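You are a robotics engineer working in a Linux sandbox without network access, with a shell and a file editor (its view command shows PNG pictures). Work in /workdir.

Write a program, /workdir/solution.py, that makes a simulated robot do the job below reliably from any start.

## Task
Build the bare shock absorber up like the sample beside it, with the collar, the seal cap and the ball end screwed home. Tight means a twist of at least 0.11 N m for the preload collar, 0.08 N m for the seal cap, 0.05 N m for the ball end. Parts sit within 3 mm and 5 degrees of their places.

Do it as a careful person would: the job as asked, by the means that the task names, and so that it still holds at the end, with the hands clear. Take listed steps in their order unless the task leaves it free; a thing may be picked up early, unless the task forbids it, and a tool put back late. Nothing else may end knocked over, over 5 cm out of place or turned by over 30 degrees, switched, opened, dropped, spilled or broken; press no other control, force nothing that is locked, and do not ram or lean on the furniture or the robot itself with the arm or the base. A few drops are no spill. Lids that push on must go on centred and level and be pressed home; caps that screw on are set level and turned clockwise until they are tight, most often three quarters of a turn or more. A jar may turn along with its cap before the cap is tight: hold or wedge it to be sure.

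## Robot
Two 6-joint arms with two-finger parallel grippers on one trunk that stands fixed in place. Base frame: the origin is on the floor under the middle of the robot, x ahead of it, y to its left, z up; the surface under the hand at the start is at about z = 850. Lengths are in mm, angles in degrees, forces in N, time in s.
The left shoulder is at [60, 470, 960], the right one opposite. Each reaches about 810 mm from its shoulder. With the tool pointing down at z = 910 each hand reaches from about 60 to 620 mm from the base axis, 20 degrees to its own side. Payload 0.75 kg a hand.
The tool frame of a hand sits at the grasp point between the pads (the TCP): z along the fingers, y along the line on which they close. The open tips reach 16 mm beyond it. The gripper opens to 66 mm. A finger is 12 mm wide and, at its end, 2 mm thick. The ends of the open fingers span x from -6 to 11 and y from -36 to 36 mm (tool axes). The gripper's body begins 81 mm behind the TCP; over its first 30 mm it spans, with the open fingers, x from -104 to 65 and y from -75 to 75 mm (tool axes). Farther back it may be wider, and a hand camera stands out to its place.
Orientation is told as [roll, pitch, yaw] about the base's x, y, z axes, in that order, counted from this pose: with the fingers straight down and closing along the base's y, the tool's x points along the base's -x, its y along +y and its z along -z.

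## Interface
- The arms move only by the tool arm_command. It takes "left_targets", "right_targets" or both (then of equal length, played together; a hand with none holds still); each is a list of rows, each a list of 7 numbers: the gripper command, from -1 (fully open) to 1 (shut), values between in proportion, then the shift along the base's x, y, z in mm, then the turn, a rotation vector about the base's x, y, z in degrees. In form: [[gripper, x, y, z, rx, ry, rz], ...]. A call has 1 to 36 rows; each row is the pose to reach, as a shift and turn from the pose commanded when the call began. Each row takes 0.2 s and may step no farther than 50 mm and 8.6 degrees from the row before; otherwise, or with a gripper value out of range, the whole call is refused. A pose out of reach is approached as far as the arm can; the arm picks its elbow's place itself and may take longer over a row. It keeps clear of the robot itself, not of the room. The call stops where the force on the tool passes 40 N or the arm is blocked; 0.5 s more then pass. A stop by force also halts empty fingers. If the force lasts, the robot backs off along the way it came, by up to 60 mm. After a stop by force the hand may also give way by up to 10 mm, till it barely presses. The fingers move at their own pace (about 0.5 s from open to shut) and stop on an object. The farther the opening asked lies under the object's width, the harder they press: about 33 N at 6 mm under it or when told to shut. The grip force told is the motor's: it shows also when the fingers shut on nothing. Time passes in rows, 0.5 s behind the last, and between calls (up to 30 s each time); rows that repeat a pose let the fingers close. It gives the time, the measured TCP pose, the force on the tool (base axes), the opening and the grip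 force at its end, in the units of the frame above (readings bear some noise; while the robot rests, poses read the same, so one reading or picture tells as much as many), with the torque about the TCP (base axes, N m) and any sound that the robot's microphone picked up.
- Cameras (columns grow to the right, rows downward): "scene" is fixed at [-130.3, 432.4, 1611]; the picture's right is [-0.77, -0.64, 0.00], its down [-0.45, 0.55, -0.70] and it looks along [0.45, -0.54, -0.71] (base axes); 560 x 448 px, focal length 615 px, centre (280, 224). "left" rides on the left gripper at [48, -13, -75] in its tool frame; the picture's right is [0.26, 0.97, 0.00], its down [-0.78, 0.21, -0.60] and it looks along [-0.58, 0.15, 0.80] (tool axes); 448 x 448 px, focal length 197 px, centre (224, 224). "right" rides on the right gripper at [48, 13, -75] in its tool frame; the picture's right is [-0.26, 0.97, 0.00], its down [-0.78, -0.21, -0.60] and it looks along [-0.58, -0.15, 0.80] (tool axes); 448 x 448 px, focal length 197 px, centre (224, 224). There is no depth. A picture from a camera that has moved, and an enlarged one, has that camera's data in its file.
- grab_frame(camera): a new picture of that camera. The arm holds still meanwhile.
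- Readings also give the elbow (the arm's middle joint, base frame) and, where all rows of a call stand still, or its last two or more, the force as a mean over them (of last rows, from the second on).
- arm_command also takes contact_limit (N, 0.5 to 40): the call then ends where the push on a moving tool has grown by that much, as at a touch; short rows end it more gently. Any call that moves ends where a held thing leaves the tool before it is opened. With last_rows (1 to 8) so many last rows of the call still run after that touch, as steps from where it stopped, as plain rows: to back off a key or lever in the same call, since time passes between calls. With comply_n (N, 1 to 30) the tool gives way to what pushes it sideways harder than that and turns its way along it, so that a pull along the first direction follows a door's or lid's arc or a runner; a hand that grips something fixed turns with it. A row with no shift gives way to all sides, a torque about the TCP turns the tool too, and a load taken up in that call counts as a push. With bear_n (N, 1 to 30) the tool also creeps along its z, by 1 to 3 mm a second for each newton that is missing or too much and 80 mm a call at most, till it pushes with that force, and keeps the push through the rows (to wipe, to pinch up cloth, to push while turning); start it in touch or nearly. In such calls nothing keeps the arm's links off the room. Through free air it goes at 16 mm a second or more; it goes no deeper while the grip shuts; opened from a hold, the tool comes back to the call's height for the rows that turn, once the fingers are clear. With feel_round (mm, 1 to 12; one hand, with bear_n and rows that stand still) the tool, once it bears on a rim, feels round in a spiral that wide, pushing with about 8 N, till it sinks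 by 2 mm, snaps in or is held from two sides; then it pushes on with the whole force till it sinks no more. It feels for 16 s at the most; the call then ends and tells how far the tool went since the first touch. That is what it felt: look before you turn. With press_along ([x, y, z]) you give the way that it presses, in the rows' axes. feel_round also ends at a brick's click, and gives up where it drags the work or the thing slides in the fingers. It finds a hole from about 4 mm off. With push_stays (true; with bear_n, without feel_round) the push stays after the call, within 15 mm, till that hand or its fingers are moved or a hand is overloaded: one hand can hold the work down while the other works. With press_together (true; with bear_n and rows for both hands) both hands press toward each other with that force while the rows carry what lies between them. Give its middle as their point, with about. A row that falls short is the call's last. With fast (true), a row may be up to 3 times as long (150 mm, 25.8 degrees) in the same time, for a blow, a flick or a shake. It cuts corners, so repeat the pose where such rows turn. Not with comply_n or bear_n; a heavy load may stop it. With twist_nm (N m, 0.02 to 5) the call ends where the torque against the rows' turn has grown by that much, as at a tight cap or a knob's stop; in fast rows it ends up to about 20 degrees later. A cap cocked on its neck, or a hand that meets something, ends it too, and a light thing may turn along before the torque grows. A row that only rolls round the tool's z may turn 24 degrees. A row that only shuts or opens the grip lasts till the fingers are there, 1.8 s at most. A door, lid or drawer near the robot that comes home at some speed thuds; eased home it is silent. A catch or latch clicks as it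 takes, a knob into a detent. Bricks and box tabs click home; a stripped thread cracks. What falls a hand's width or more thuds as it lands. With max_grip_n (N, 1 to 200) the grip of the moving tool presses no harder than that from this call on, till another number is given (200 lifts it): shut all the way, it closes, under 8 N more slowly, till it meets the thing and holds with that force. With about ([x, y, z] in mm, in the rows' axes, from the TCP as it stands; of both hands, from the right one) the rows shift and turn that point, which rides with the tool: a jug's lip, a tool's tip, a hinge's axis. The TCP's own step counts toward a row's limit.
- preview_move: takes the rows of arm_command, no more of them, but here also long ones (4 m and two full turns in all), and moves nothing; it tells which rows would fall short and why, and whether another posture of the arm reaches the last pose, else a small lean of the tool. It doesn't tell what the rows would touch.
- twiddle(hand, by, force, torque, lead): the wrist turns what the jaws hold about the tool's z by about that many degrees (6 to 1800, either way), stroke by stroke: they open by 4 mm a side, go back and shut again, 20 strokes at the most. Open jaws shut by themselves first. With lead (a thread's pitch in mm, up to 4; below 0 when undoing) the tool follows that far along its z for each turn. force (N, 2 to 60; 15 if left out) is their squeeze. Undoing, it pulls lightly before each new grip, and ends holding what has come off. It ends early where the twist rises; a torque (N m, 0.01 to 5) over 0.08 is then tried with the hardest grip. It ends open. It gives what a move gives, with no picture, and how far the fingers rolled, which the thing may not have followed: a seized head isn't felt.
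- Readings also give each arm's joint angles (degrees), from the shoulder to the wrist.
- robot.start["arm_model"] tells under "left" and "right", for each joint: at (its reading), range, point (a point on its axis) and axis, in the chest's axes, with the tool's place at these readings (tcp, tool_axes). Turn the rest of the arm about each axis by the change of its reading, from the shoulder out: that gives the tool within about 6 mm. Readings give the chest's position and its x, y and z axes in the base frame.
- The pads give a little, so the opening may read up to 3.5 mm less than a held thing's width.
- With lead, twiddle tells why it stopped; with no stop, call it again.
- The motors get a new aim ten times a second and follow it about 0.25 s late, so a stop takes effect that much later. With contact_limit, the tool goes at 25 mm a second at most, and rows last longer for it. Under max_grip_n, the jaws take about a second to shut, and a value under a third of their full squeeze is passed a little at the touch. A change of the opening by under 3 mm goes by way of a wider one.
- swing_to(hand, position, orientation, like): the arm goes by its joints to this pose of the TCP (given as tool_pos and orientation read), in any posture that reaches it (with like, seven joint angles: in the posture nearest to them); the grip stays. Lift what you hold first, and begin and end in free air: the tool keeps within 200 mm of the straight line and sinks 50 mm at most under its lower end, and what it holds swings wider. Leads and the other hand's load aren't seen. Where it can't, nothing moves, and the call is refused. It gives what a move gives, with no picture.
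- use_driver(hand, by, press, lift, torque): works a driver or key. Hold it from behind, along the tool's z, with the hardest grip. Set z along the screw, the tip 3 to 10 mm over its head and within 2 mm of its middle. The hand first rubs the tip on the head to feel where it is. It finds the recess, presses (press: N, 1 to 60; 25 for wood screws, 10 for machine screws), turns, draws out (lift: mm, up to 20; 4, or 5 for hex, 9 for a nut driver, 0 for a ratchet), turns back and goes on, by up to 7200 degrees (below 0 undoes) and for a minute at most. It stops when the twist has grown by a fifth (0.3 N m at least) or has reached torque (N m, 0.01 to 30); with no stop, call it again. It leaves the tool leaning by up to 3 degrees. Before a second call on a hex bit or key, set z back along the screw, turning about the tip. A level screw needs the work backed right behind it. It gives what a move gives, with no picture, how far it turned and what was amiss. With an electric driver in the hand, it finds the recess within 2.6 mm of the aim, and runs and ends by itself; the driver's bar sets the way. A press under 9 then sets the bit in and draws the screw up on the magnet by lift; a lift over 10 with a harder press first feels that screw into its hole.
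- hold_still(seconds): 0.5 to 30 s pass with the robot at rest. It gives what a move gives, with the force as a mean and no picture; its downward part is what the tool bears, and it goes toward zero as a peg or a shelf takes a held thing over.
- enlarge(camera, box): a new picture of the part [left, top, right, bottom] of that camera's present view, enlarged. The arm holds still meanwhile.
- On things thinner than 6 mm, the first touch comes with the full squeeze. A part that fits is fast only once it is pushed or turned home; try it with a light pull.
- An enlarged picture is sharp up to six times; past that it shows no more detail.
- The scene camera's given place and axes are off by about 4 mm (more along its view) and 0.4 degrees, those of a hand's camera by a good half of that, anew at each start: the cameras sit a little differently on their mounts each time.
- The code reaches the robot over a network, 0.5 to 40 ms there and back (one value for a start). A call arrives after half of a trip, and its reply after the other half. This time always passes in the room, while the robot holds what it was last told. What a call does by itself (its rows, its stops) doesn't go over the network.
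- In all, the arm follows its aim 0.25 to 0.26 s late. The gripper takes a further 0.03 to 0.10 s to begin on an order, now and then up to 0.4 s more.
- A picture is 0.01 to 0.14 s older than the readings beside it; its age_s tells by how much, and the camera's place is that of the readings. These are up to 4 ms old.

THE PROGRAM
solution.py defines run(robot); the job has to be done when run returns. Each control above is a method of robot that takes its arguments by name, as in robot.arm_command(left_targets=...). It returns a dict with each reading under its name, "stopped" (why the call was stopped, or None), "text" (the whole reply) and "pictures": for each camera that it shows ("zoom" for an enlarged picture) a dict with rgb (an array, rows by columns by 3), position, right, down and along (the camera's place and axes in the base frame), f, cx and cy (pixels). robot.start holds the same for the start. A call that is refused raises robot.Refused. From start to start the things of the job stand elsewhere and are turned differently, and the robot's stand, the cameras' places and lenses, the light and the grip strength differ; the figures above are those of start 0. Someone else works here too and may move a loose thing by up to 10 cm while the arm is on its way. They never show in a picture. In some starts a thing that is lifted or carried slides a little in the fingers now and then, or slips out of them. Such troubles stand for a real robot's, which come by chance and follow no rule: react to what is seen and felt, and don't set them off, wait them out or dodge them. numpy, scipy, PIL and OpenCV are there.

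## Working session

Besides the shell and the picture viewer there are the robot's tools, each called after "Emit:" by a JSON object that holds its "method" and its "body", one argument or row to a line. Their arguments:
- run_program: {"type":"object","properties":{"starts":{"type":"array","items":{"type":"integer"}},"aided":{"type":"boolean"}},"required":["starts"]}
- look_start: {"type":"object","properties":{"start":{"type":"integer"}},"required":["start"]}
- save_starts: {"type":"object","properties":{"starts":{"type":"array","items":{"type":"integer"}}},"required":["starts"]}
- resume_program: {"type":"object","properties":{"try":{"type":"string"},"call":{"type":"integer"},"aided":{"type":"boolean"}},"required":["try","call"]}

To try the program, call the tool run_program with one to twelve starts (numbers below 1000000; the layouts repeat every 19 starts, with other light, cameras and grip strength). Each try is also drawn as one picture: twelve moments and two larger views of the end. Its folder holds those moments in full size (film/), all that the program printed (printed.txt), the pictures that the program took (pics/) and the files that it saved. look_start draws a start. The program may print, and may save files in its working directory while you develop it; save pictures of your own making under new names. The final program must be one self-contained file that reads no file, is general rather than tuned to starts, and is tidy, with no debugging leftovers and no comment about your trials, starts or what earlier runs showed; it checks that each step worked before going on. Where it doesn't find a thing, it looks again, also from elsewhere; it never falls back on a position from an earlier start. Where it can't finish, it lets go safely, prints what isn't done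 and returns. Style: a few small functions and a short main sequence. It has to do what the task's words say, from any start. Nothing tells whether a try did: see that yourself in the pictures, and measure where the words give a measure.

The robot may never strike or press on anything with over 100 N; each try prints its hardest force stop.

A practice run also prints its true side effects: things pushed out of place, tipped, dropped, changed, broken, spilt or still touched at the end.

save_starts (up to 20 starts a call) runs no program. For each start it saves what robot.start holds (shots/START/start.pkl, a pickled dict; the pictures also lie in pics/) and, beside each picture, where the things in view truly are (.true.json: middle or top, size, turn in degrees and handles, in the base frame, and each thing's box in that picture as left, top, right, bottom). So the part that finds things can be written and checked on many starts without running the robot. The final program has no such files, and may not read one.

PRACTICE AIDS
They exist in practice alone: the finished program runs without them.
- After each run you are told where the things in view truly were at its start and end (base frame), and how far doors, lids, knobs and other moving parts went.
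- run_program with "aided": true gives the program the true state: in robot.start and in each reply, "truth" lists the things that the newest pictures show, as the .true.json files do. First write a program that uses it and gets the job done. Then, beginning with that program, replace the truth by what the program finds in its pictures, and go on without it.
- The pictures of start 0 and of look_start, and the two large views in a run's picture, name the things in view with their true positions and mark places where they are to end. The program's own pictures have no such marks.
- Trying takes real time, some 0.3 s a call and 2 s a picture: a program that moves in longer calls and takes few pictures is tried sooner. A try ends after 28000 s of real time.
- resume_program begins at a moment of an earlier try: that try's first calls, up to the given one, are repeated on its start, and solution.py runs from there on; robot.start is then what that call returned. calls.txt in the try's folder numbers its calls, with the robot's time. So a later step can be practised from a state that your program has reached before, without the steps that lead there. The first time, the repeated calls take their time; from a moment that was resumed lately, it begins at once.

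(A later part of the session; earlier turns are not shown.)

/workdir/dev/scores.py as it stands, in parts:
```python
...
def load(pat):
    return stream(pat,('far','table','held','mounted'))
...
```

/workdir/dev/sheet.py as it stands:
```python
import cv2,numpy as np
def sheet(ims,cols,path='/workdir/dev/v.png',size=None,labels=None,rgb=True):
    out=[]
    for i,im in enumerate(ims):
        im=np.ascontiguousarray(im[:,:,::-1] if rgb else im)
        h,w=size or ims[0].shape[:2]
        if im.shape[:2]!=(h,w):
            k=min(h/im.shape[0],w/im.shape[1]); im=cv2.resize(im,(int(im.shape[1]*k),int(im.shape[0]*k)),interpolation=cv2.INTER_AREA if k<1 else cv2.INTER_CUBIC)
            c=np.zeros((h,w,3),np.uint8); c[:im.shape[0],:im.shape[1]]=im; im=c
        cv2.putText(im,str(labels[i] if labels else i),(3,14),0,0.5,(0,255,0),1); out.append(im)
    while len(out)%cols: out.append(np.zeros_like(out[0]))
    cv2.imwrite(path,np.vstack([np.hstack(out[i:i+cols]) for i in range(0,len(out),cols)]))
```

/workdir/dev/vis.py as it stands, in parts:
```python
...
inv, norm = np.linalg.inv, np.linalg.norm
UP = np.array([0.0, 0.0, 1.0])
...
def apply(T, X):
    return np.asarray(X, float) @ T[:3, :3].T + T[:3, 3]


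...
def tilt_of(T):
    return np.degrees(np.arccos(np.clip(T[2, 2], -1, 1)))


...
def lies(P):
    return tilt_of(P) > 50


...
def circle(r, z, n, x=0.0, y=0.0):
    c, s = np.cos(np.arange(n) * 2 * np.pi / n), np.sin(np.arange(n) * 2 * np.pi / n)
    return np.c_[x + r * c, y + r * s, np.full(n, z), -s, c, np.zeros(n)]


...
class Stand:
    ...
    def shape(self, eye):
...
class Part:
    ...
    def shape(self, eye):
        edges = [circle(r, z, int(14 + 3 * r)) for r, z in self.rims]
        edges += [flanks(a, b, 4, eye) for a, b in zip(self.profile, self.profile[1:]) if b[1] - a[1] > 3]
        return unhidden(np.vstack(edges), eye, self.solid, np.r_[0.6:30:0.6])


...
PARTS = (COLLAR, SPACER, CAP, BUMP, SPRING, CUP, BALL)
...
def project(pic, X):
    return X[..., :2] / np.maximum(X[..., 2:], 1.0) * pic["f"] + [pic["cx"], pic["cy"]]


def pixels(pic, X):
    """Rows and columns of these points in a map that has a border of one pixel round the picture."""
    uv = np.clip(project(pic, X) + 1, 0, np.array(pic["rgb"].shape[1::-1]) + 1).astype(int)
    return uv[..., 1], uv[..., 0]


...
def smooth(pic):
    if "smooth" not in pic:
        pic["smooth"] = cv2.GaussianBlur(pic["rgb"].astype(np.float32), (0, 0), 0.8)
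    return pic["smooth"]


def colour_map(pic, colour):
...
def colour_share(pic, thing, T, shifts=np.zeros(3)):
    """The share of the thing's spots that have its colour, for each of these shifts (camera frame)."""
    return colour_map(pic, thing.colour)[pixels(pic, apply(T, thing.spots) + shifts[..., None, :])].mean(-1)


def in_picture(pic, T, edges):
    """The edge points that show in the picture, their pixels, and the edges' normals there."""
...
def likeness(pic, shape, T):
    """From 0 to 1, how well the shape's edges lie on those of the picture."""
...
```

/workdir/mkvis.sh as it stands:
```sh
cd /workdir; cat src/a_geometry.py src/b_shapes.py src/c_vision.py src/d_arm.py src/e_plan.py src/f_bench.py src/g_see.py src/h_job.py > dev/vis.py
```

```bash
cd /workdir; for s in 4000 4002 4005; do echo $s; grep -h "FOUND seal cap (" runs/034_start$s/log.txt | cut -c1-200; done; echo; grep -h "FOUND ball end (\|GRASP ball\|RESULT ball\|PUT DOWN ball" runs/034_start4005/log.txt | cut -c1-180; echo; grep -h "likely shock" runs/034_start4002/log.txt | tail -12
```

```text
4000
 365.7 FOUND seal cap (array([ 421., -316.,  848.]), 'head -180 tilt 103') true [345.0, 342.0, 856.0] yaw 150.0 tilt 180 age 0
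 419.9 FOUND seal cap (array([ 478., -400.,  849.]), 'head 0 tilt 74') true [345.0, 342.0, 856.0] yaw 150.0 tilt 180 age 0
 458.5 FOUND seal cap (array([ 539., -443.,  849.]), 'head -90 tilt 86') true [345.0, 342.0, 856.0] yaw 150.0 tilt 180 age 0
 606.8 FOUND seal cap (array([ 496., -343.,  851.]), 'head 0 tilt 82') true [345.0, 342.0, 856.0] yaw 150.0 tilt 180 age 0
 620.2 FOUND seal cap (array([ 438., -317.,  852.]), 'head 90 tilt 87') true [345.0, 342.0, 856.0] yaw 150.0 tilt 180 age 0
 638.7 FOUND seal cap (array([ 458., -333.,  851.]), 'head 89 tilt 86') true [345.0, 342.0, 856.0] yaw 150.0 tilt 180 age 0
 658.2 FOUND seal cap (array([ 486., -431.,  850.]), 'head -180 tilt 102') true [345.0, 342.0, 856.0] yaw 150.0 tilt 180 age 0
 674.2 FOUND seal cap (array([ 500., -438.,  850.]), 'head 90 tilt 93') true [345.0, 342.0, 856.0] yaw 150.0 tilt 180 age 0
 728.0 FOUND seal cap (array([408.,  77., 849.]), 'head -89 tilt 90') true [345.0, 342.0, 856.0] yaw 150.0 tilt 180 age 0
4002
 374.8 FOUND seal cap (array([460., 147., 850.]), 'head 100 tilt 90') true [316.0, 275.0, 860.0] yaw 87.0 tilt 90 age 0
4005
 119.8 FOUND seal cap (array([ 361., -649.,  848.]), 'head 180 tilt 102') true [263.0, -469.0, 856.0] yaw 61.0 tilt 180 age 0
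 133.9 FOUND seal cap (array([ 365., -686.,  850.]), 'head -0 tilt 77') true [263.0, -469.0, 856.0] yaw 61.0 tilt 180 age 0
 176.0 FOUND seal cap (array([ 433., -725.,  851.]), 'head -0 tilt 76') true [263.0, -469.0, 856.0] yaw 61.0 tilt 180 age 0
 198.6 FOUND seal cap (array([ 384., -732.,  852.]), 'head -0 tilt 79') true [263.0, -469.0, 856.0] yaw 61.0 tilt 180 age 0
 219.7 FOUND seal cap (array([ 477., -773.,  854.]), 'head -90 tilt 83') true [263.0, -469.0, 856.0] yaw 61.0 tilt 180 age 0
 373.4 FOUND seal cap (array([ 415., -177.,  850.]), 'head -146 tilt 90') true [263.0, -469.0, 856.0] yaw 61.0 tilt 180 age 0

 420.1 GRASP ball end right yaw 60 lean 32 direct False lies False tilt 21
 426.4 GRASP ball end right yaw 60 lean 32 direct False lies False tilt 21
 447.0 PUT DOWN ball end
 465.1 FOUND ball end (array([ 230., -410.,  853.]), 'head -63 tilt 81') true [238.0, -416.0, 855.0] yaw -155.0 tilt 97 age 0
 465.1 GRASP ball end right yaw -0 lean -32 direct False lies True tilt 10
 480.4 FOUND ball end (array([ 231., -410.,  851.]), 'head -65 tilt 96') true [238.0, -416.0, 855.0] yaw -155.0 tilt 97 age 0
 480.4 GRASP ball end right yaw -0 lean -32 direct False lies True tilt 10
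 518.2 PUT DOWN ball end
 536.3 GRASP ball end right yaw 20 lean -0 direct True lies False tilt 90
 542.8 FOUND ball end (array([ 280., -378.,  849.]), 'head 42 tilt 100') true [289.0, -384.0, 855.0] yaw -47.0 tilt 97 age 0
 542.8 GRASP ball end right yaw -0 lean -24 direct False lies True tilt 20
 572.8 FOUND ball end (array([ 284., -377.,  849.]), 'head 43 tilt 96') true [289.0, -384.0, 855.0] yaw -47.0 tilt 97 age 0
 572.8 GRASP ball end right yaw -0 lean -24 direct False lies True tilt 20
 572.8 GRASP ball end right yaw -0 lean -24 direct False lies True tilt 20
 602.1 FOUND ball end (array([ 280., -377.,  848.]), 'head 42 tilt 99') true [289.0, -384.0, 855.0] yaw -47.0 tilt 97 age 0
 602.1 GRASP ball end right yaw -0 lean -24 direct False lies True tilt 20
 636.0 PUT DOWN ball end
 651.1 GRASP ball end right yaw 20 lean -0 direct True lies False tilt 90
 657.5 FOUND ball end (array([ 287., -378.,  849.]), 'head 39 tilt 100') true [296.0, -383.0, 855.0] yaw -50.0 tilt 97 age 0
 657.5 GRASP ball end right yaw -0 lean -24 direct False lies True tilt 20
 685.0 FOUND ball end (array([ 291., -376.,  850.]), 'head 39 tilt 96') true [296.0, -383.0, 855.0] yaw -50.0 tilt 97 age 0
 685.0 GRASP ball end right yaw -0 lean -24 direct False lies True tilt 20
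 685.0 GRASP ball end right yaw -0 lean -24 direct False lies True tilt 20
 709.9 FOUND ball end (array([ 286., -377.,  848.]), 'head 39 tilt 99') true [296.0, -383.0, 855.0] yaw -50.0 tilt 97 age 0
 709.9 GRASP ball end right yaw -0 lean -24 direct False lies True tilt 20
 742.8 PUT DOWN ball end
 753.8 GRASP ball end right yaw 20 lean -0 direct True lies False tilt 90
 760.3 FOUND ball end (array([ 285., -377.,  849.]), 'head 40 tilt 100') true [295.0, -383.0, 855.0] yaw -49.0 tilt 97 age 0
 760.3 GRASP ball end right yaw -0 lean -24 direct False lies True tilt 20
 787.6 FOUND ball end (array([ 290., -376.,  850.]), 'head 41 tilt 96') true [295.0, -383.0, 855.0] yaw -49.0 tilt 97 age 0
 787.6 GRASP ball end right yaw -0 lean -24 direct False lies True tilt 20
 787.6 GRASP ball end right yaw -0 lean -24 direct False lies True tilt 20
 816.9 FOUND ball end (array([ 285., -377.,  849.]), 'head 40 tilt 99') true [295.0, -383.0, 855.0] yaw -49.0 tilt 97 age 0
 816.9 GRASP ball end right yaw -0 lean -24 direct False lies True tilt 20
 841.2 GRASP ball end right yaw -0 lean -24 direct False lies True tilt 20
 847.2 FOUND ball end (array([ 260., -321.,  850.]), 'head 18 tilt 95') true [267.0, -328.0, 855.0] yaw -72.0 tilt 97 age 0
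 847.2 GRASP ball end right yaw -0 lean -8 direct False lies True tilt 35
 870.8 FOUND ball end (array([ 261., -321.,  849.]), 'head 19 tilt 96') true [267.0, -328.0, 855.0] yaw -72.0 tilt 97 age 0
 870.8 GRASP ball end right yaw -0 lean -8 direct False lies True tilt 35
 916.6 PUT DOWN ball end
 935.3 GRASP ball end right yaw 60 lean -0 direct True lies False tilt 90
 942.6 FOUND ball end (array([ 234., -282.,  849.]), 'head 58 tilt 102') true [244.0, -286.0, 855.0] yaw -31.0 tilt 97 age 0
 942.6 GRASP ball end right yaw -0 lean -0 direct False lies True tilt 45
 979.2 FOUND ball end (array([ 239., -280.,  850.]), 'head 58 tilt 97') true [244.0, -286.0, 855.0] yaw -31.0 tilt 97 age 0
 979.2 GRASP ball end right yaw -0 lean -0 direct False lies True tilt 45
 979.2 GRASP ball end right yaw -0 lean -0 direct False lies True tilt 45
1018.4 FOUND ball end (array([ 235., -282.,  847.]), 'head 58 tilt 99') true [244.0, -286.0, 855.0] yaw -31.0 tilt 97 age 0
1018.4 GRASP ball end right yaw -0 lean -0 direct False lies True tilt 45
1064.3 PUT DOWN ball end
1077.7 RESULT ball end: tilt 97 z 855.0 -> 97 ['righted', 'righted', 'righted', 'the ball end does not show under the han', 'righted', 'righted'] 617s

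  71.0    likely shock spring [(0.5, [452.0, -91.0]), (0.51, [453.0, -90.0])]
  78.0    likely shock spring [(0.44, [454.0, -90.0]), (0.5, [453.0, -90.0])]
 266.0    likely shock spring [(0.41, [453.0, -90.0]), (0.42, [452.0, -90.0])]
 604.6    likely shock spring [(0.43, [452.0, -90.0]), (0.44, [453.0, -90.0])]
 687.9    likely shock spring [(0.93, [532.0, -275.0]), (0.95, [529.0, -273.0])]
 687.9    likely shock spring [(0.96, [479.0, -285.0]), (0.96, [491.0, -286.0])]
 734.5    likely shock spring [(0.79, [482.0, 272.0]), (0.81, [432.0, 230.0])]
 917.2    likely shock spring [(0.95, [565.0, -289.0]), (0.97, [562.0, -287.0])]
 917.2    likely shock spring [(0.96, [592.0, -294.0]), (0.96, [586.0, -294.0])]
```

```bash
cd /workdir/dev; cat > lystat.py <<'EOF'
from vis import *; import vis,pickle,glob,sys
from sheet import sheet
rows=[]
for f in sorted(glob.glob(f'/workdir/runs/{sys.argv[1]}_start*/t*.pkl')):
    d=pickle.load(open(f,'rb'))
    if not d['tag'].startswith('far') or d['doubt'][3]<1: continue
    part=next(p for p in PARTS if p.name==d['tag'][4:]); t=d['truth'].get(part.name); pic=dict(d['pic'])
    P=d['tool']@d['lens']@d['T']; mid=apply(P,part.height/2*UP)
    true=t is not None and norm(mid-t['centre'])<20
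    rows.append((part.name,true,t['tilt'] if true else None,round(likeness(pic,part.shape,d['T']),2),round(d['share'],2),round(colour_share(pic,part,d['T']),2),round(tilt_of(P)),f[-13:-4],d))
rows.sort(key=lambda r:(r[0],r[1],-r[3]))
ims=[];lab=[]
for name in sorted({r[0] for r in rows}):
    for true in (True,False):
        sel=[r for r in rows if r[0]==name and r[1]==true]
        print(name,true,len(sel),' '.join(f'{r[3]}/{r[4]}/{r[5]}/{r[6]}'+(f'({r[2]})' if true else '') for r in sel[:16]))
        for r in sel[:(6 if true else 12)]:
            if r[3]<.45: continue
            d=r[-1]; part=next(p for p in PARTS if p.name==name); im=d['pic']['rgb'].copy(); T=d['T']
            for u,v in in_picture(d['pic'],T,part.shape(inv(T)[:3,3]))[1]: im[int(v):int(v)+2,int(u):int(u)+2]=(0,255,0)
            ims.append(im[84:364,84:364]); lab.append(f'{true} {r[3]} {r[7]}')
sheet(ims[:40],8,size=(190,190),labels=lab)
EOF
cd ..; bash mkvis.sh; cd dev; python lystat.py 034
```

```text
ball end True 22 0.89/0.86/0.92/100(97) 0.89/0.84/0.92/102(97) 0.89/0.83/1.0/97(97) 0.88/0.83/0.92/99(97) 0.88/0.89/1.0/100(97) 0.88/0.77/0.92/99(97) 0.87/0.84/0.92/99(97) 0.87/0.76/0.92/95(97) 0.86/0.86/0.92/100(97) 0.86/0.8/1.0/96(97) 0.85/0.84/1.0/96(97) 0.85/0.8/0.92/99(97) 0.84/0.72/0.83/94(97) 0.83/0.72/1.0/94(97) 0.83/0.75/1.0/96(97) 0.82/0.68/0.92/85(87)
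ball end False 6 0.63/0.67/0.08/91 0.6/0.58/0.5/96 0.55/0.72/0.67/93 0.4/0.49/0.0/93 0.39/0.47/0.33/82 0.35/0.52/0.5/91
bump stop True 7 0.65/0.61/1.0/96(90) 0.64/0.6/0.88/90(90) 0.63/0.48/0.81/89(90) 0.62/0.5/1.0/89(90) 0.58/0.56/0.88/91(90) 0.56/0.46/1.0/87(90) 0.41/0.39/0.85/90(90)
bump stop False 0 
seal cap True 12 0.77/0.79/0.5/90(90) 0.76/0.79/0.5/90(90) 0.75/0.78/0.5/91(90) 0.74/0.8/0.5/90(90) 0.69/0.74/0.5/90(90) 0.68/0.52/0.92/92(90) 0.66/0.74/0.5/90(90) 0.35/0.39/0.69/107(180) 0.33/0.32/0.73/90(180) 0.26/0.32/0.85/93(180) 0.23/0.27/0.62/92(180) 0.2/0.28/1.0/79(180)
seal cap False 52 0.83/0.72/1.0/77 0.83/0.72/1.0/79 0.8/0.82/1.0/74 0.79/0.68/0.88/76 0.71/0.61/1.0/102 0.7/0.82/1.0/103 0.69/0.83/0.5/102 0.67/0.66/0.5/82 0.67/0.66/0.5/86 0.65/0.53/0.23/95 0.64/0.7/1.0/86 0.62/0.55/0.5/87 0.62/0.58/0.81/93 0.61/0.61/0.23/93 0.61/0.54/0.19/89 0.6/0.57/0.96/90
shock spring True 2 0.84/0.86/0.88/90(90) 0.83/0.79/0.84/90(90)
shock spring False 0 
spacer ring True 0 
spacer ring False 2 0.58/0.39/0.19/86 0.58/0.41/0.15/85
spring cup True 0 
spring cup False 1 0.66/0.58/0.0/103
```

View /workdir/dev/v.png

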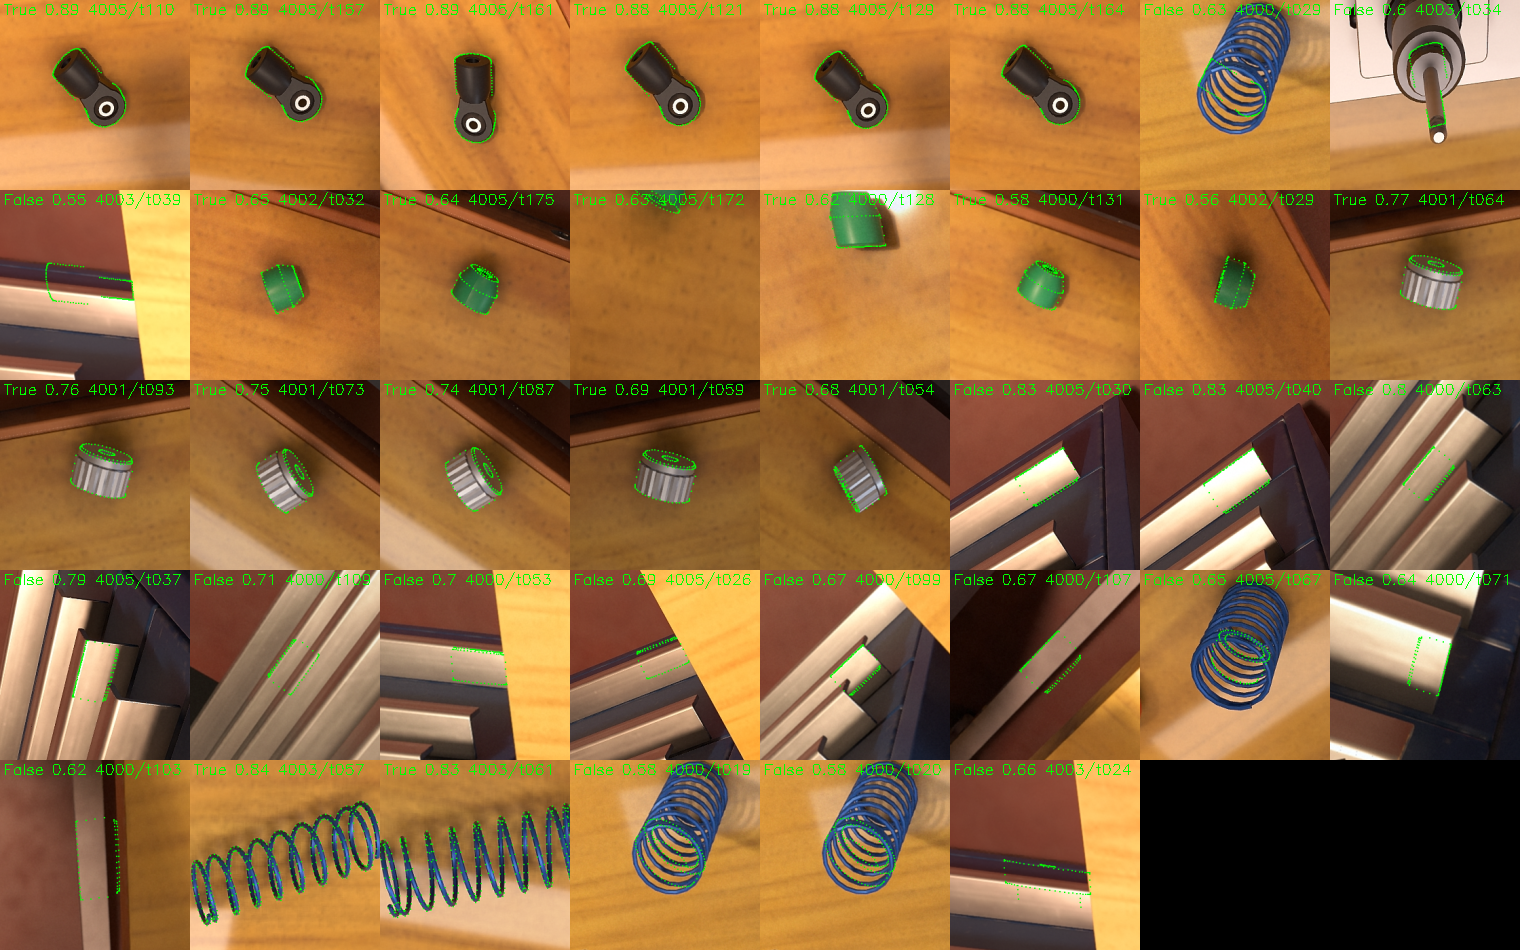

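```bash
cd /workdir/dev; cat > /tmp/w.py <<'EOF'
from vis import *; import vis,pickle,glob,sys
from sheet import sheet
out={True:[],False:[]}
for f in sorted(glob.glob('/workdir/runs/034_start*/t*.pkl')+glob.glob('/workdir/runs/029_start*/t*.pkl')):
    d=pickle.load(open(f,'rb'))
    if not d['tag'].startswith('far'): continue
    part=next(p for p in PARTS if p.name==d['tag'][4:]); t=d['truth'].get(part.name); pic=dict(d['pic']); cam=d['tool']@d['lens']
    P=cam@d['T']; mid=apply(P,part.height/2*UP)
    true=bool(t is not None and norm(mid-t['centre'])<20)
    if not true and not lies(P): continue
    if likeness(pic,part.shape,d['T'])<part.sure: continue
    r,g,b=np.log(smooth(pic)+12).transpose(2,0,1); red,blue=r-g,b-g
    X=mid+circle(np.hypot(part.radius,part.height/2)+5,0,40)[:,:3]
    px=pixels(pic,apply(inv(cam),X)); ins=np.pad(np.ones_like(r),1)[px]>0
    out[true].append((part.name,lies(P),[np.pad((red>0.08)&(blue<th),1)[px][ins].mean() for th in(-.2,-.25,-.3,-.35,-.45)],ins.mean(),f[-13:-4]))
for k in out:
    for ly in (True,False):
        A=np.array([o[2] for o in out[k] if o[1]==ly])
        if len(A): print(k,'lying' if ly else 'upright',len(A)); print(np.percentile(A,[0,2,10,50,90,100],axis=0).round(2))
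print([(o[0],o[4],np.round(o[2],2).tolist()) for o in out[False] if o[2][2]>.55])
ims=[];lab=[]
for f in sorted(glob.glob('/workdir/runs/034_start400[2-4]/s*.pkl')):
    d=pickle.load(open(f,'rb'))
    if d['tag']!='scan shock spring': continue
    t=d['truth']['shock spring']; pic=dict(d['pic']); cam=d['tool']@d['lens']
    if t['tilt']<80: continue
    u,v=project(pic,apply(inv(cam),t['centre']))
    if 30<u<418 and 30<v<418:
        m=np.repeat(colour_map(pic,'blue')[1:-1,1:-1,None],3,2).astype(np.uint8)*255
        for im in(pic['rgb'],m): ims.append(cv2.getRectSubPix(np.ascontiguousarray(im),(100,100),(float(u),float(v)))); lab.append(f[-13:-4]+' f%.0f'%pic['f'])
sheet(ims[:24],6,size=(250,250),labels=lab)
EOF
PYTHONPATH=. python /tmp/w.py
```

```text
Traceback (most recent call last):
  File "/tmp/w.py", line 1, in <module>
    from vis import *; import vis,pickle,glob,sys
    ^^^^^^^^^^^^^^^^^
  File "/workdir/dev/vis.py", line 10, in <module>
    import cv2
ModuleNotFoundError: No module named 'cv2'
```

View /workdir/dev/v.png

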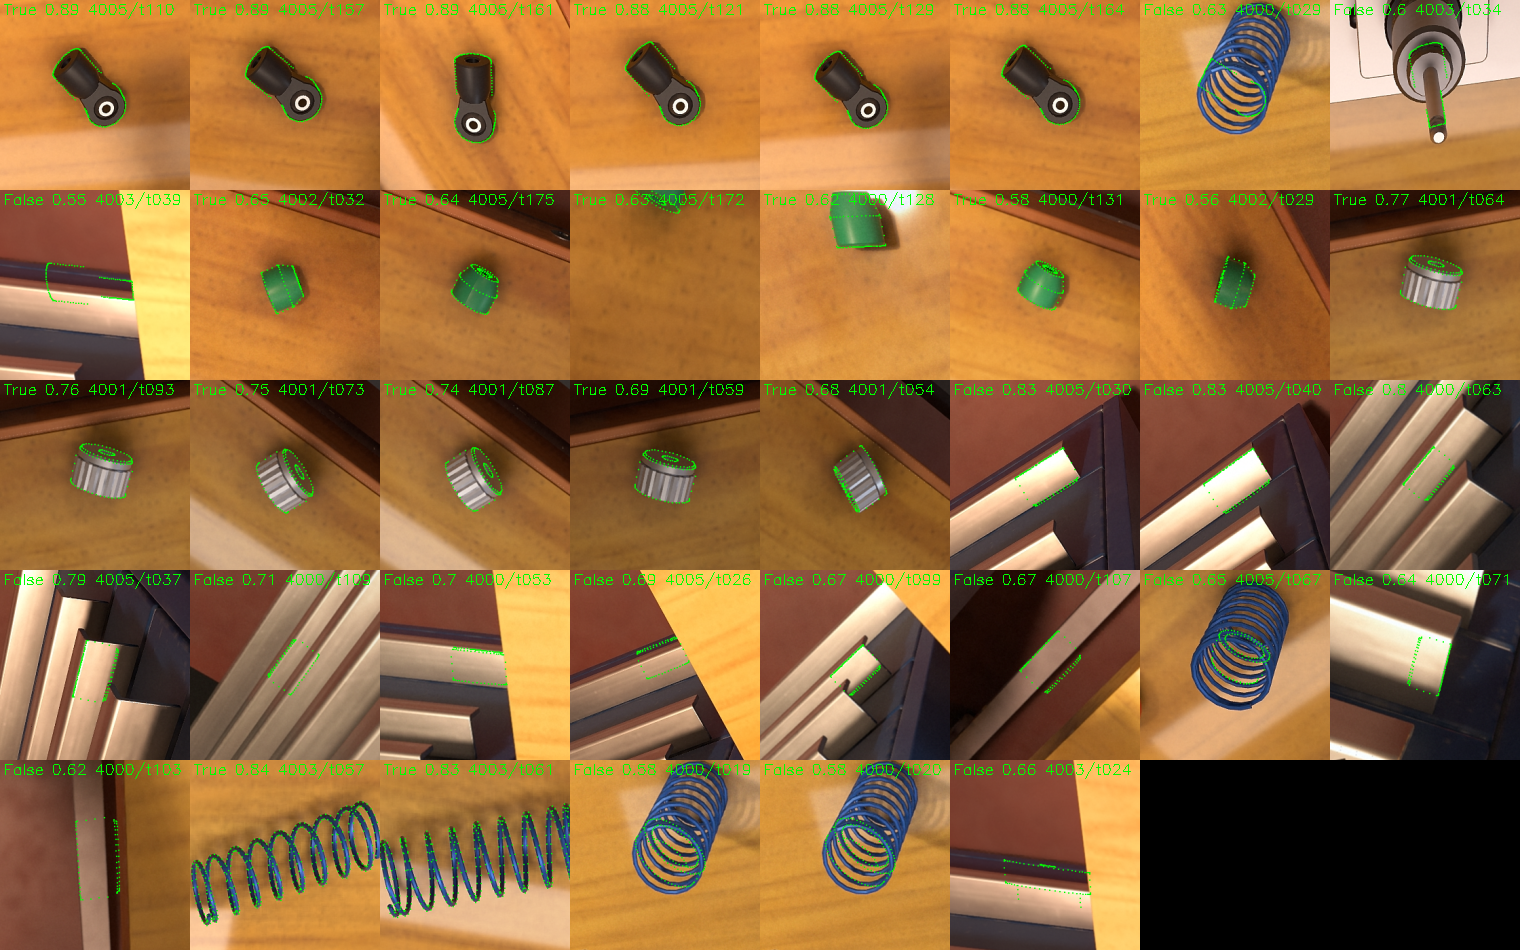

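```bash
cd /workdir; ls; wc -l src/*.py; ls runs | tail -20
```

```text
dev
mk.sh
mkvis.sh
pics
runs
shots
solution.py
solution_027.py
solution_032.py
src
src_bak22
src_bak24
src_bak26
src_bak29
src_bak31
src_bak32
src_v1
start0
   85 src/a_geometry.py
  202 src/b_shapes.py
  164 src/c_vision.py
  246 src/d_arm.py
  112 src/e_plan.py
   37 src/exp1.py
   25 src/exp2.py
   46 src/exp3.py
   11 src/exp4.py
   29 src/exp5.py
    7 src/exp6.py
   34 src/exp7.py
   51 src/exp8.py
   43 src/f_bench.py
  161 src/g_see.py
  319 src/h_job.py
   31 src/run.py
  100 src/z_dev.py
 1703 total
031_start2012
032_start3000
032_start3001
032_start3002
032_start3003
032_start3004
032_start3005
032_start3006
032_start3007
032_start3008
032_start3009
032_start3010
032_start3011
033_start3003
034_start4000
034_start4001
034_start4002
034_start4003
034_start4004
034_start4005
```

```bash
cd /workdir; cat src/a_geometry.py src/b_shapes.py
```

```text
"""Builds the bare shock absorber up like the sample beside it.

Lengths are in mm, angles in degrees; poses are 4 x 4 matrices. Things are
found by fitting edge models to the hand cameras' pictures, and every sighting
of the stand also calibrates the arm that took the picture.
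"""
from dataclasses import dataclass
from itertools import cycle, product

import cv2
import numpy as np
from scipy.optimize import least_squares
from scipy.spatial.transform import Rotation

inv, norm = np.linalg.inv, np.linalg.norm
UP = np.array([0.0, 0.0, 1.0])
DOWNWARD = np.diag([-1.0, 1.0, -1.0])


class Trouble(Exception):
    """A step did not work."""


# ---------------------------------------------------------------- poses

def turn(vector):
    return Rotation.from_rotvec(vector, degrees=True).as_matrix()


def turn_vector(R):
    return Rotation.from_matrix(R).as_rotvec(degrees=True)


def pose(p=(0, 0, 0), R=np.eye(3)):
    T = np.eye(4)
    T[:3, :3], T[:3, 3] = R, p
    return T


def twist(x):
    return pose(x[:3], turn(x[3:]))


def untwist(T):
    return np.r_[T[:3, 3], turn_vector(T[:3, :3])]


def step_between(A, B):
    """Shift and turn from pose A to pose B, in the base's axes."""
    return np.r_[B[:3, 3] - A[:3, 3], turn_vector(B[:3, :3] @ A[:3, :3].T)]


def apply(T, X):
    return np.asarray(X, float) @ T[:3, :3].T + T[:3, 3]


def unit(v):
    return v / (norm(v, axis=-1, keepdims=True) + 1e-12)


def about(point, R):
    return pose(point - R @ point, R)


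def raised(T, height):
    return pose(height * UP) @ T


def uprighting(axis):
    """The least turn that makes this axis point up."""
    return Rotation.align_vectors([UP], [axis])[0].as_matrix()


def tilt_of(T):
    return np.degrees(np.arccos(np.clip(T[2, 2], -1, 1)))


def heading(way):
    return np.degrees(np.arctan2(way[1], way[0]))


def lies(P):
    return tilt_of(P) > 50


# ---------------------------------------------------------------- shapes
# A shape is a function from the eye's place to the edges seen from there,
# as rows of [point, tangent]. A profile is an outline as (radius, height).

def line(a, b, n):
    a, b = np.array(a, float), np.array(b, float)
    return np.hstack([a + (b - a) * np.linspace(0.06, 0.94, n)[:, None], np.tile(unit(b - a), (n, 1))])


def circle(r, z, n, x=0.0, y=0.0):
    c, s = np.cos(np.arange(n) * 2 * np.pi / n), np.sin(np.arange(n) * 2 * np.pi / n)
    return np.c_[x + r * c, y + r * s, np.full(n, z), -s, c, np.zeros(n)]


def flanks(low, high, n, eye, y=0.0):
    """The two outlines of an upright cone between two rims."""
    (r0, z0), (r1, z1), way = low, high, eye[:2] - [0, y]
    half = np.arccos(np.clip((r0 + (r1 - r0) * (eye[2] - z0) / (z1 - z0)) / norm(way), -1, 1))
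    sides = [np.array([np.cos(a), np.sin(a)]) for a in np.arctan2(way[1], way[0]) + np.array([half, -half])]
    return np.vstack([line([*(r0 * u + [0, y]), z0], [*(r1 * u + [0, y]), z1], n) for u in sides])


def placed(shape, T):
    """The shape, moved to the pose T."""
    def moved(eye):
        edges = shape(apply(inv(T), eye))
        return np.c_[apply(T, edges[:, :3]), edges[:, 3:] @ T[:3, :3].T]
    return moved


def in_column(X, profile, y=0.0):
    r, z = np.transpose(profile)
    return np.hypot(X[..., 0], X[..., 1] - y) + 0.12 < np.interp(X[..., 2], z, r, 0, 0)


def unhidden(edges, eye, solid, steps=np.r_[0.6:24:0.6, 24:170:2.0]):
    """The edges whose lines of sight are free of the solid at these distances towards the eye."""
    return edges[~solid(edges[:, None, :3] + unit(eye - edges[:, :3])[:, None] * steps[:, None]).any(1)]


TIPS = 18.1   # how far the fingertips reach along the tool's z


def finger_edges(width):
    edges = []
    for s in (-1, 1):
        y = s * width / 2
        edges += [line([8.15, y, TIPS], [-1.59, y, TIPS], 12), line([-1.59, y, TIPS], [-13.53, y + s * 3.33, -14], 20),
                  line([8.15, y + s * 2.06, TIPS], [12.65, y + s * 11.6, -4], 20)]
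    return np.vstack(edges)


def in_fingers(X, width):
    x, out, back = X[..., 0], abs(X[..., 1]) - width / 2, TIPS + 0.3 - X[..., 2]
    return ((back > 0) & (out > 0.1 * back - 0.2) & (out < 2.4 + 0.5 * back)
            & (x > -2 - 0.37 * back) & (x < np.minimum(8.4 + 0.22 * back, 26)))


SAMPLE_Y, SHAFT_TOP, BODY_TOP = 95.5, 134.4, 80.1
BARE = [(12.45, 0), (12.45, 33), (10.23, 34), (10.23, 78.55), (9.06, BODY_TOP), (5.6, 80.2), (5.6, 87.14),
        (2, 87.2), (2, 133), (1.2, SHAFT_TOP)]
SAMPLE = [(12.45, 0), (12.45, 34), (14.1, 34.1), (14.1, 50.6), (12.3, 50.7), (12.3, 117), (14.05, 117.03),
          (14.05, 124.2), (6, 124.3), (6, 138), (7.4, 145), (6, 152)]


class Stand:
    """The stand, with its origin on the table under the bare shock; the sample stands along y."""
    colour, spots = "red", circle(10, 122, 10, y=SAMPLE_Y)[:, :3]

    def __init__(self):
        self.mounted = []

    def solid(self, X):
        beside = abs(abs(X[..., 1] - SAMPLE_Y / 2) - SAMPLE_Y / 2)
        blocks = (X[..., 2] < 21.75) & (abs(X[..., 0]) < 17.4) & (beside < 21.4)
        parts = [in_column(X - part.seat * UP, part.profile) for part in self.mounted]
        return np.any([blocks, in_column(X, BARE), in_column(X, SAMPLE, SAMPLE_Y), *parts], axis=0)

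    def shape(self, eye):
        edges = [line([-27, y, 4.8], [27, y, 4.8], 20) for y in (-44.77, 140.28)]
        for s in (-1, 1):
            edges.append(line([s * 29.72, -41, 4.8], [s * 29.72, 136, 4.8], 60))
            for y in (-38.23, 133.74):
                edges += [circle(3.4, 4.8, 12, s * 23.13, y), circle(1.19, 5.9, 6, s * 23.13, y)]
            for y in (0, SAMPLE_Y):
                edges += [line([s * 17.59, y - 19, 21.75], [s * 17.59, y + 19, 21.75], 12),
                          line([-15, y + s * 21.62, 21.75], [15, y + s * 21.62, 21.75], 10)]
        edges += [flanks((12.45, 22), (12.45, 33), 4, eye, y) for y in (0, SAMPLE_Y)]
        edges += [circle(12.45, 32.93, 30), flanks((10.23, 48), (10.23, 78.5), 12, eye), circle(10.23, 78.55, 30),
                  circle(9.06, BODY_TOP, 30), circle(5.6, 87.14, 20), flanks((2.02, 88), (2.02, 124), 14, eye),
                  circle(1.22, SHAFT_TOP, 10), flanks((6, 124), (6, 134), 4, eye, SAMPLE_Y)]
        edges += [circle(14.06, z, 32, y=SAMPLE_Y) for z in (43.52, 117.03, 124.2)]
        return unhidden(np.vstack(edges), eye, self.solid)


@dataclass(frozen=True)
class Part:
    """A round part, with its origin in the middle of its underside."""
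    name: str
    colour: str
    profile: tuple
    bore: float         # radius of its hole
    rims: tuple         # edges that show, as (radius, height)
    seat: float         # height of its underside on the finished shock
    hold: float         # height on it at which the pads take it
    tight: float = 0.0  # twist that it is screwed to, in N m
    sure: float = 0.6   # likeness by which it is told from other things; less will do where the colour is rare
    spins, spin_doubt = (0,), 0.1   # turns about its axis in which it looks different

    @property
    def radius(self):
        return max(r for r, _ in self.profile)

    @property
    def height(self):
        return self.profile[-1][1]

    @property
    def spots(self):
        """Points within it, at which a picture shows its colour."""
        r = (self.bore + self.profile[-1][0]) / 2
        return np.vstack([circle(r, z, 13)[:, :3] for z in (0.5, self.height - 0.5)])

    @property
    def on_side(self):
        """Its pose when it lies along x with its middle over the origin."""
        return pose([-self.height / 2, 0, self.radius], turn([0, 90, 0]))

    def footing(self, P):
        """The level frame under it when it has the pose P; x runs along it if it lies on its side."""
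        if not lies(P):
            return pose(P[:3, 3])
        return pose(apply(P, self.height / 2 * UP) - self.radius * UP, turn(heading(P[:3, 2]) * UP))

    def fits(self, width):
        """Whether fingers that have stopped at this width can have it between them."""
        return -5 < width - 2 * self.radius < 2

    def solid(self, X):
        return in_column(X, self.profile) & (np.hypot(X[..., 0], X[..., 1]) > self.bore + 0.1)

    def shape(self, eye):
        edges = [circle(r, z, int(14 + 3 * r)) for r, z in self.rims]
        edges += [flanks(a, b, 4, eye) for a, b in zip(self.profile, self.profile[1:]) if b[1] - a[1] > 3]
        return unhidden(np.vstack(edges), eye, self.solid, np.r_[0.6:30:0.6])


class Spring(Part):
    spins, spin_doubt = range(0, 360, 45), 20

    def wire(self, turns):
        z = np.interp(turns, [0, 0.9, 8.1, 9], [0.77, 2.47, 62.7, 64.4])
        return np.c_[11.68 * np.cos(2 * np.pi * turns), 11.68 * np.sin(2 * np.pi * turns), z]

    @property
    def spots(self):
        return self.wire(np.linspace(0, 9, 32))

    def shape(self, eye):
        turns = np.linspace(0, 8.99, 220)
        X = self.wire(turns)
        along = unit(self.wire(turns + 0.002) - X)
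        aside = 0.77 * unit(np.cross(along, eye - X))
        return np.vstack([np.c_[X + aside, along], np.c_[X - aside, along]])


class BallEnd(Part):
    spins, spin_doubt = range(0, 180, 20), 10

    @property
    def spots(self):
        return np.vstack([circle(2.5, z, 4)[:, :3] for z in (3, 10, 25)])

    def solid(self, X):
        eye = (np.hypot(X[..., 0], X[..., 2] - 20.7) < 6.6) & (abs(X[..., 1]) < 2.95)
        return eye | in_column(X, self.profile[:2])

    def shape(self, eye):
        def disc(eye):
            return np.vstack([circle(6.7, -3.03, 64), circle(6.7, 3.03, 64), flanks((6.7, -3.03), (6.7, 3.03), 10, eye)])
        top = placed(disc, pose(20.7 * UP, turn([90, 0, 0])))(eye)
        edges = [circle(5.97, 0, 64), flanks(*self.profile[:2], 12, eye), top[top[:, 2] > 18]]
        return unhidden(np.vstack(edges), eye, self.solid, np.r_[-28:28:0.5])   # it is black: only its outline shows


def ring(outer, bore, height):
    return ((outer, 0), (outer, height)), bore, tuple((r, z) for r in (outer, bore) for z in (0, height))


COLLAR = Part("preload collar", "purple", *ring(14.5, 10.75, 8.9), 34.2, 5.3, 0.11, sure=0.45)
SPACER = Part("spacer ring", "grey", *ring(14.09, 10.74, 7.3), 43.3, 5.0)
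CAP = Part("seal cap", "silver", ((9.7, 0), (9.7, 8.6), (9.07, 9), (9.07, 10.83), (8.6, 11.47)), 2.3,
           ((7.5, 0), (9.7, 0), (9.07, 10.83), (8.6, 11.47), (2.68, 11.47)), 80.5, 5.5, 0.08, sure=0.55)
BUMP = Part("bump stop", "green", ((7.09, 0), (7.2, 6.2), (5.09, 10.7)), 2.3,
            ((2.7, 0), (7.09, 0), (7.2, 6.2), (5.09, 10.7), (2.68, 10.7), (2.38, 10.35)), 92.0, 7.2, sure=0.5)
SPRING = Spring("shock spring", "blue", ((12.45, 0), (12.45, 65.2)), 10.9, (), 51.0, 48.0, sure=0.5)
CUP = Part("spring cup", "red", ((10.4, 0), (10.4, 4.9), (13.97, 5), (13.97, 12.1)), 2.3,
           ((13.97, 5), (13.97, 12), (2.45, 12.2)), 112.0, 7.0)
BALL = BallEnd("ball end", "black", ((5.97, 0), (5.97, 12), (6.7, 21), (4, 27.4)), 2.1, (), 124.4, 7.0, 0.05)
PARTS = (COLLAR, SPACER, CAP, BUMP, SPRING, CUP, BALL)
```

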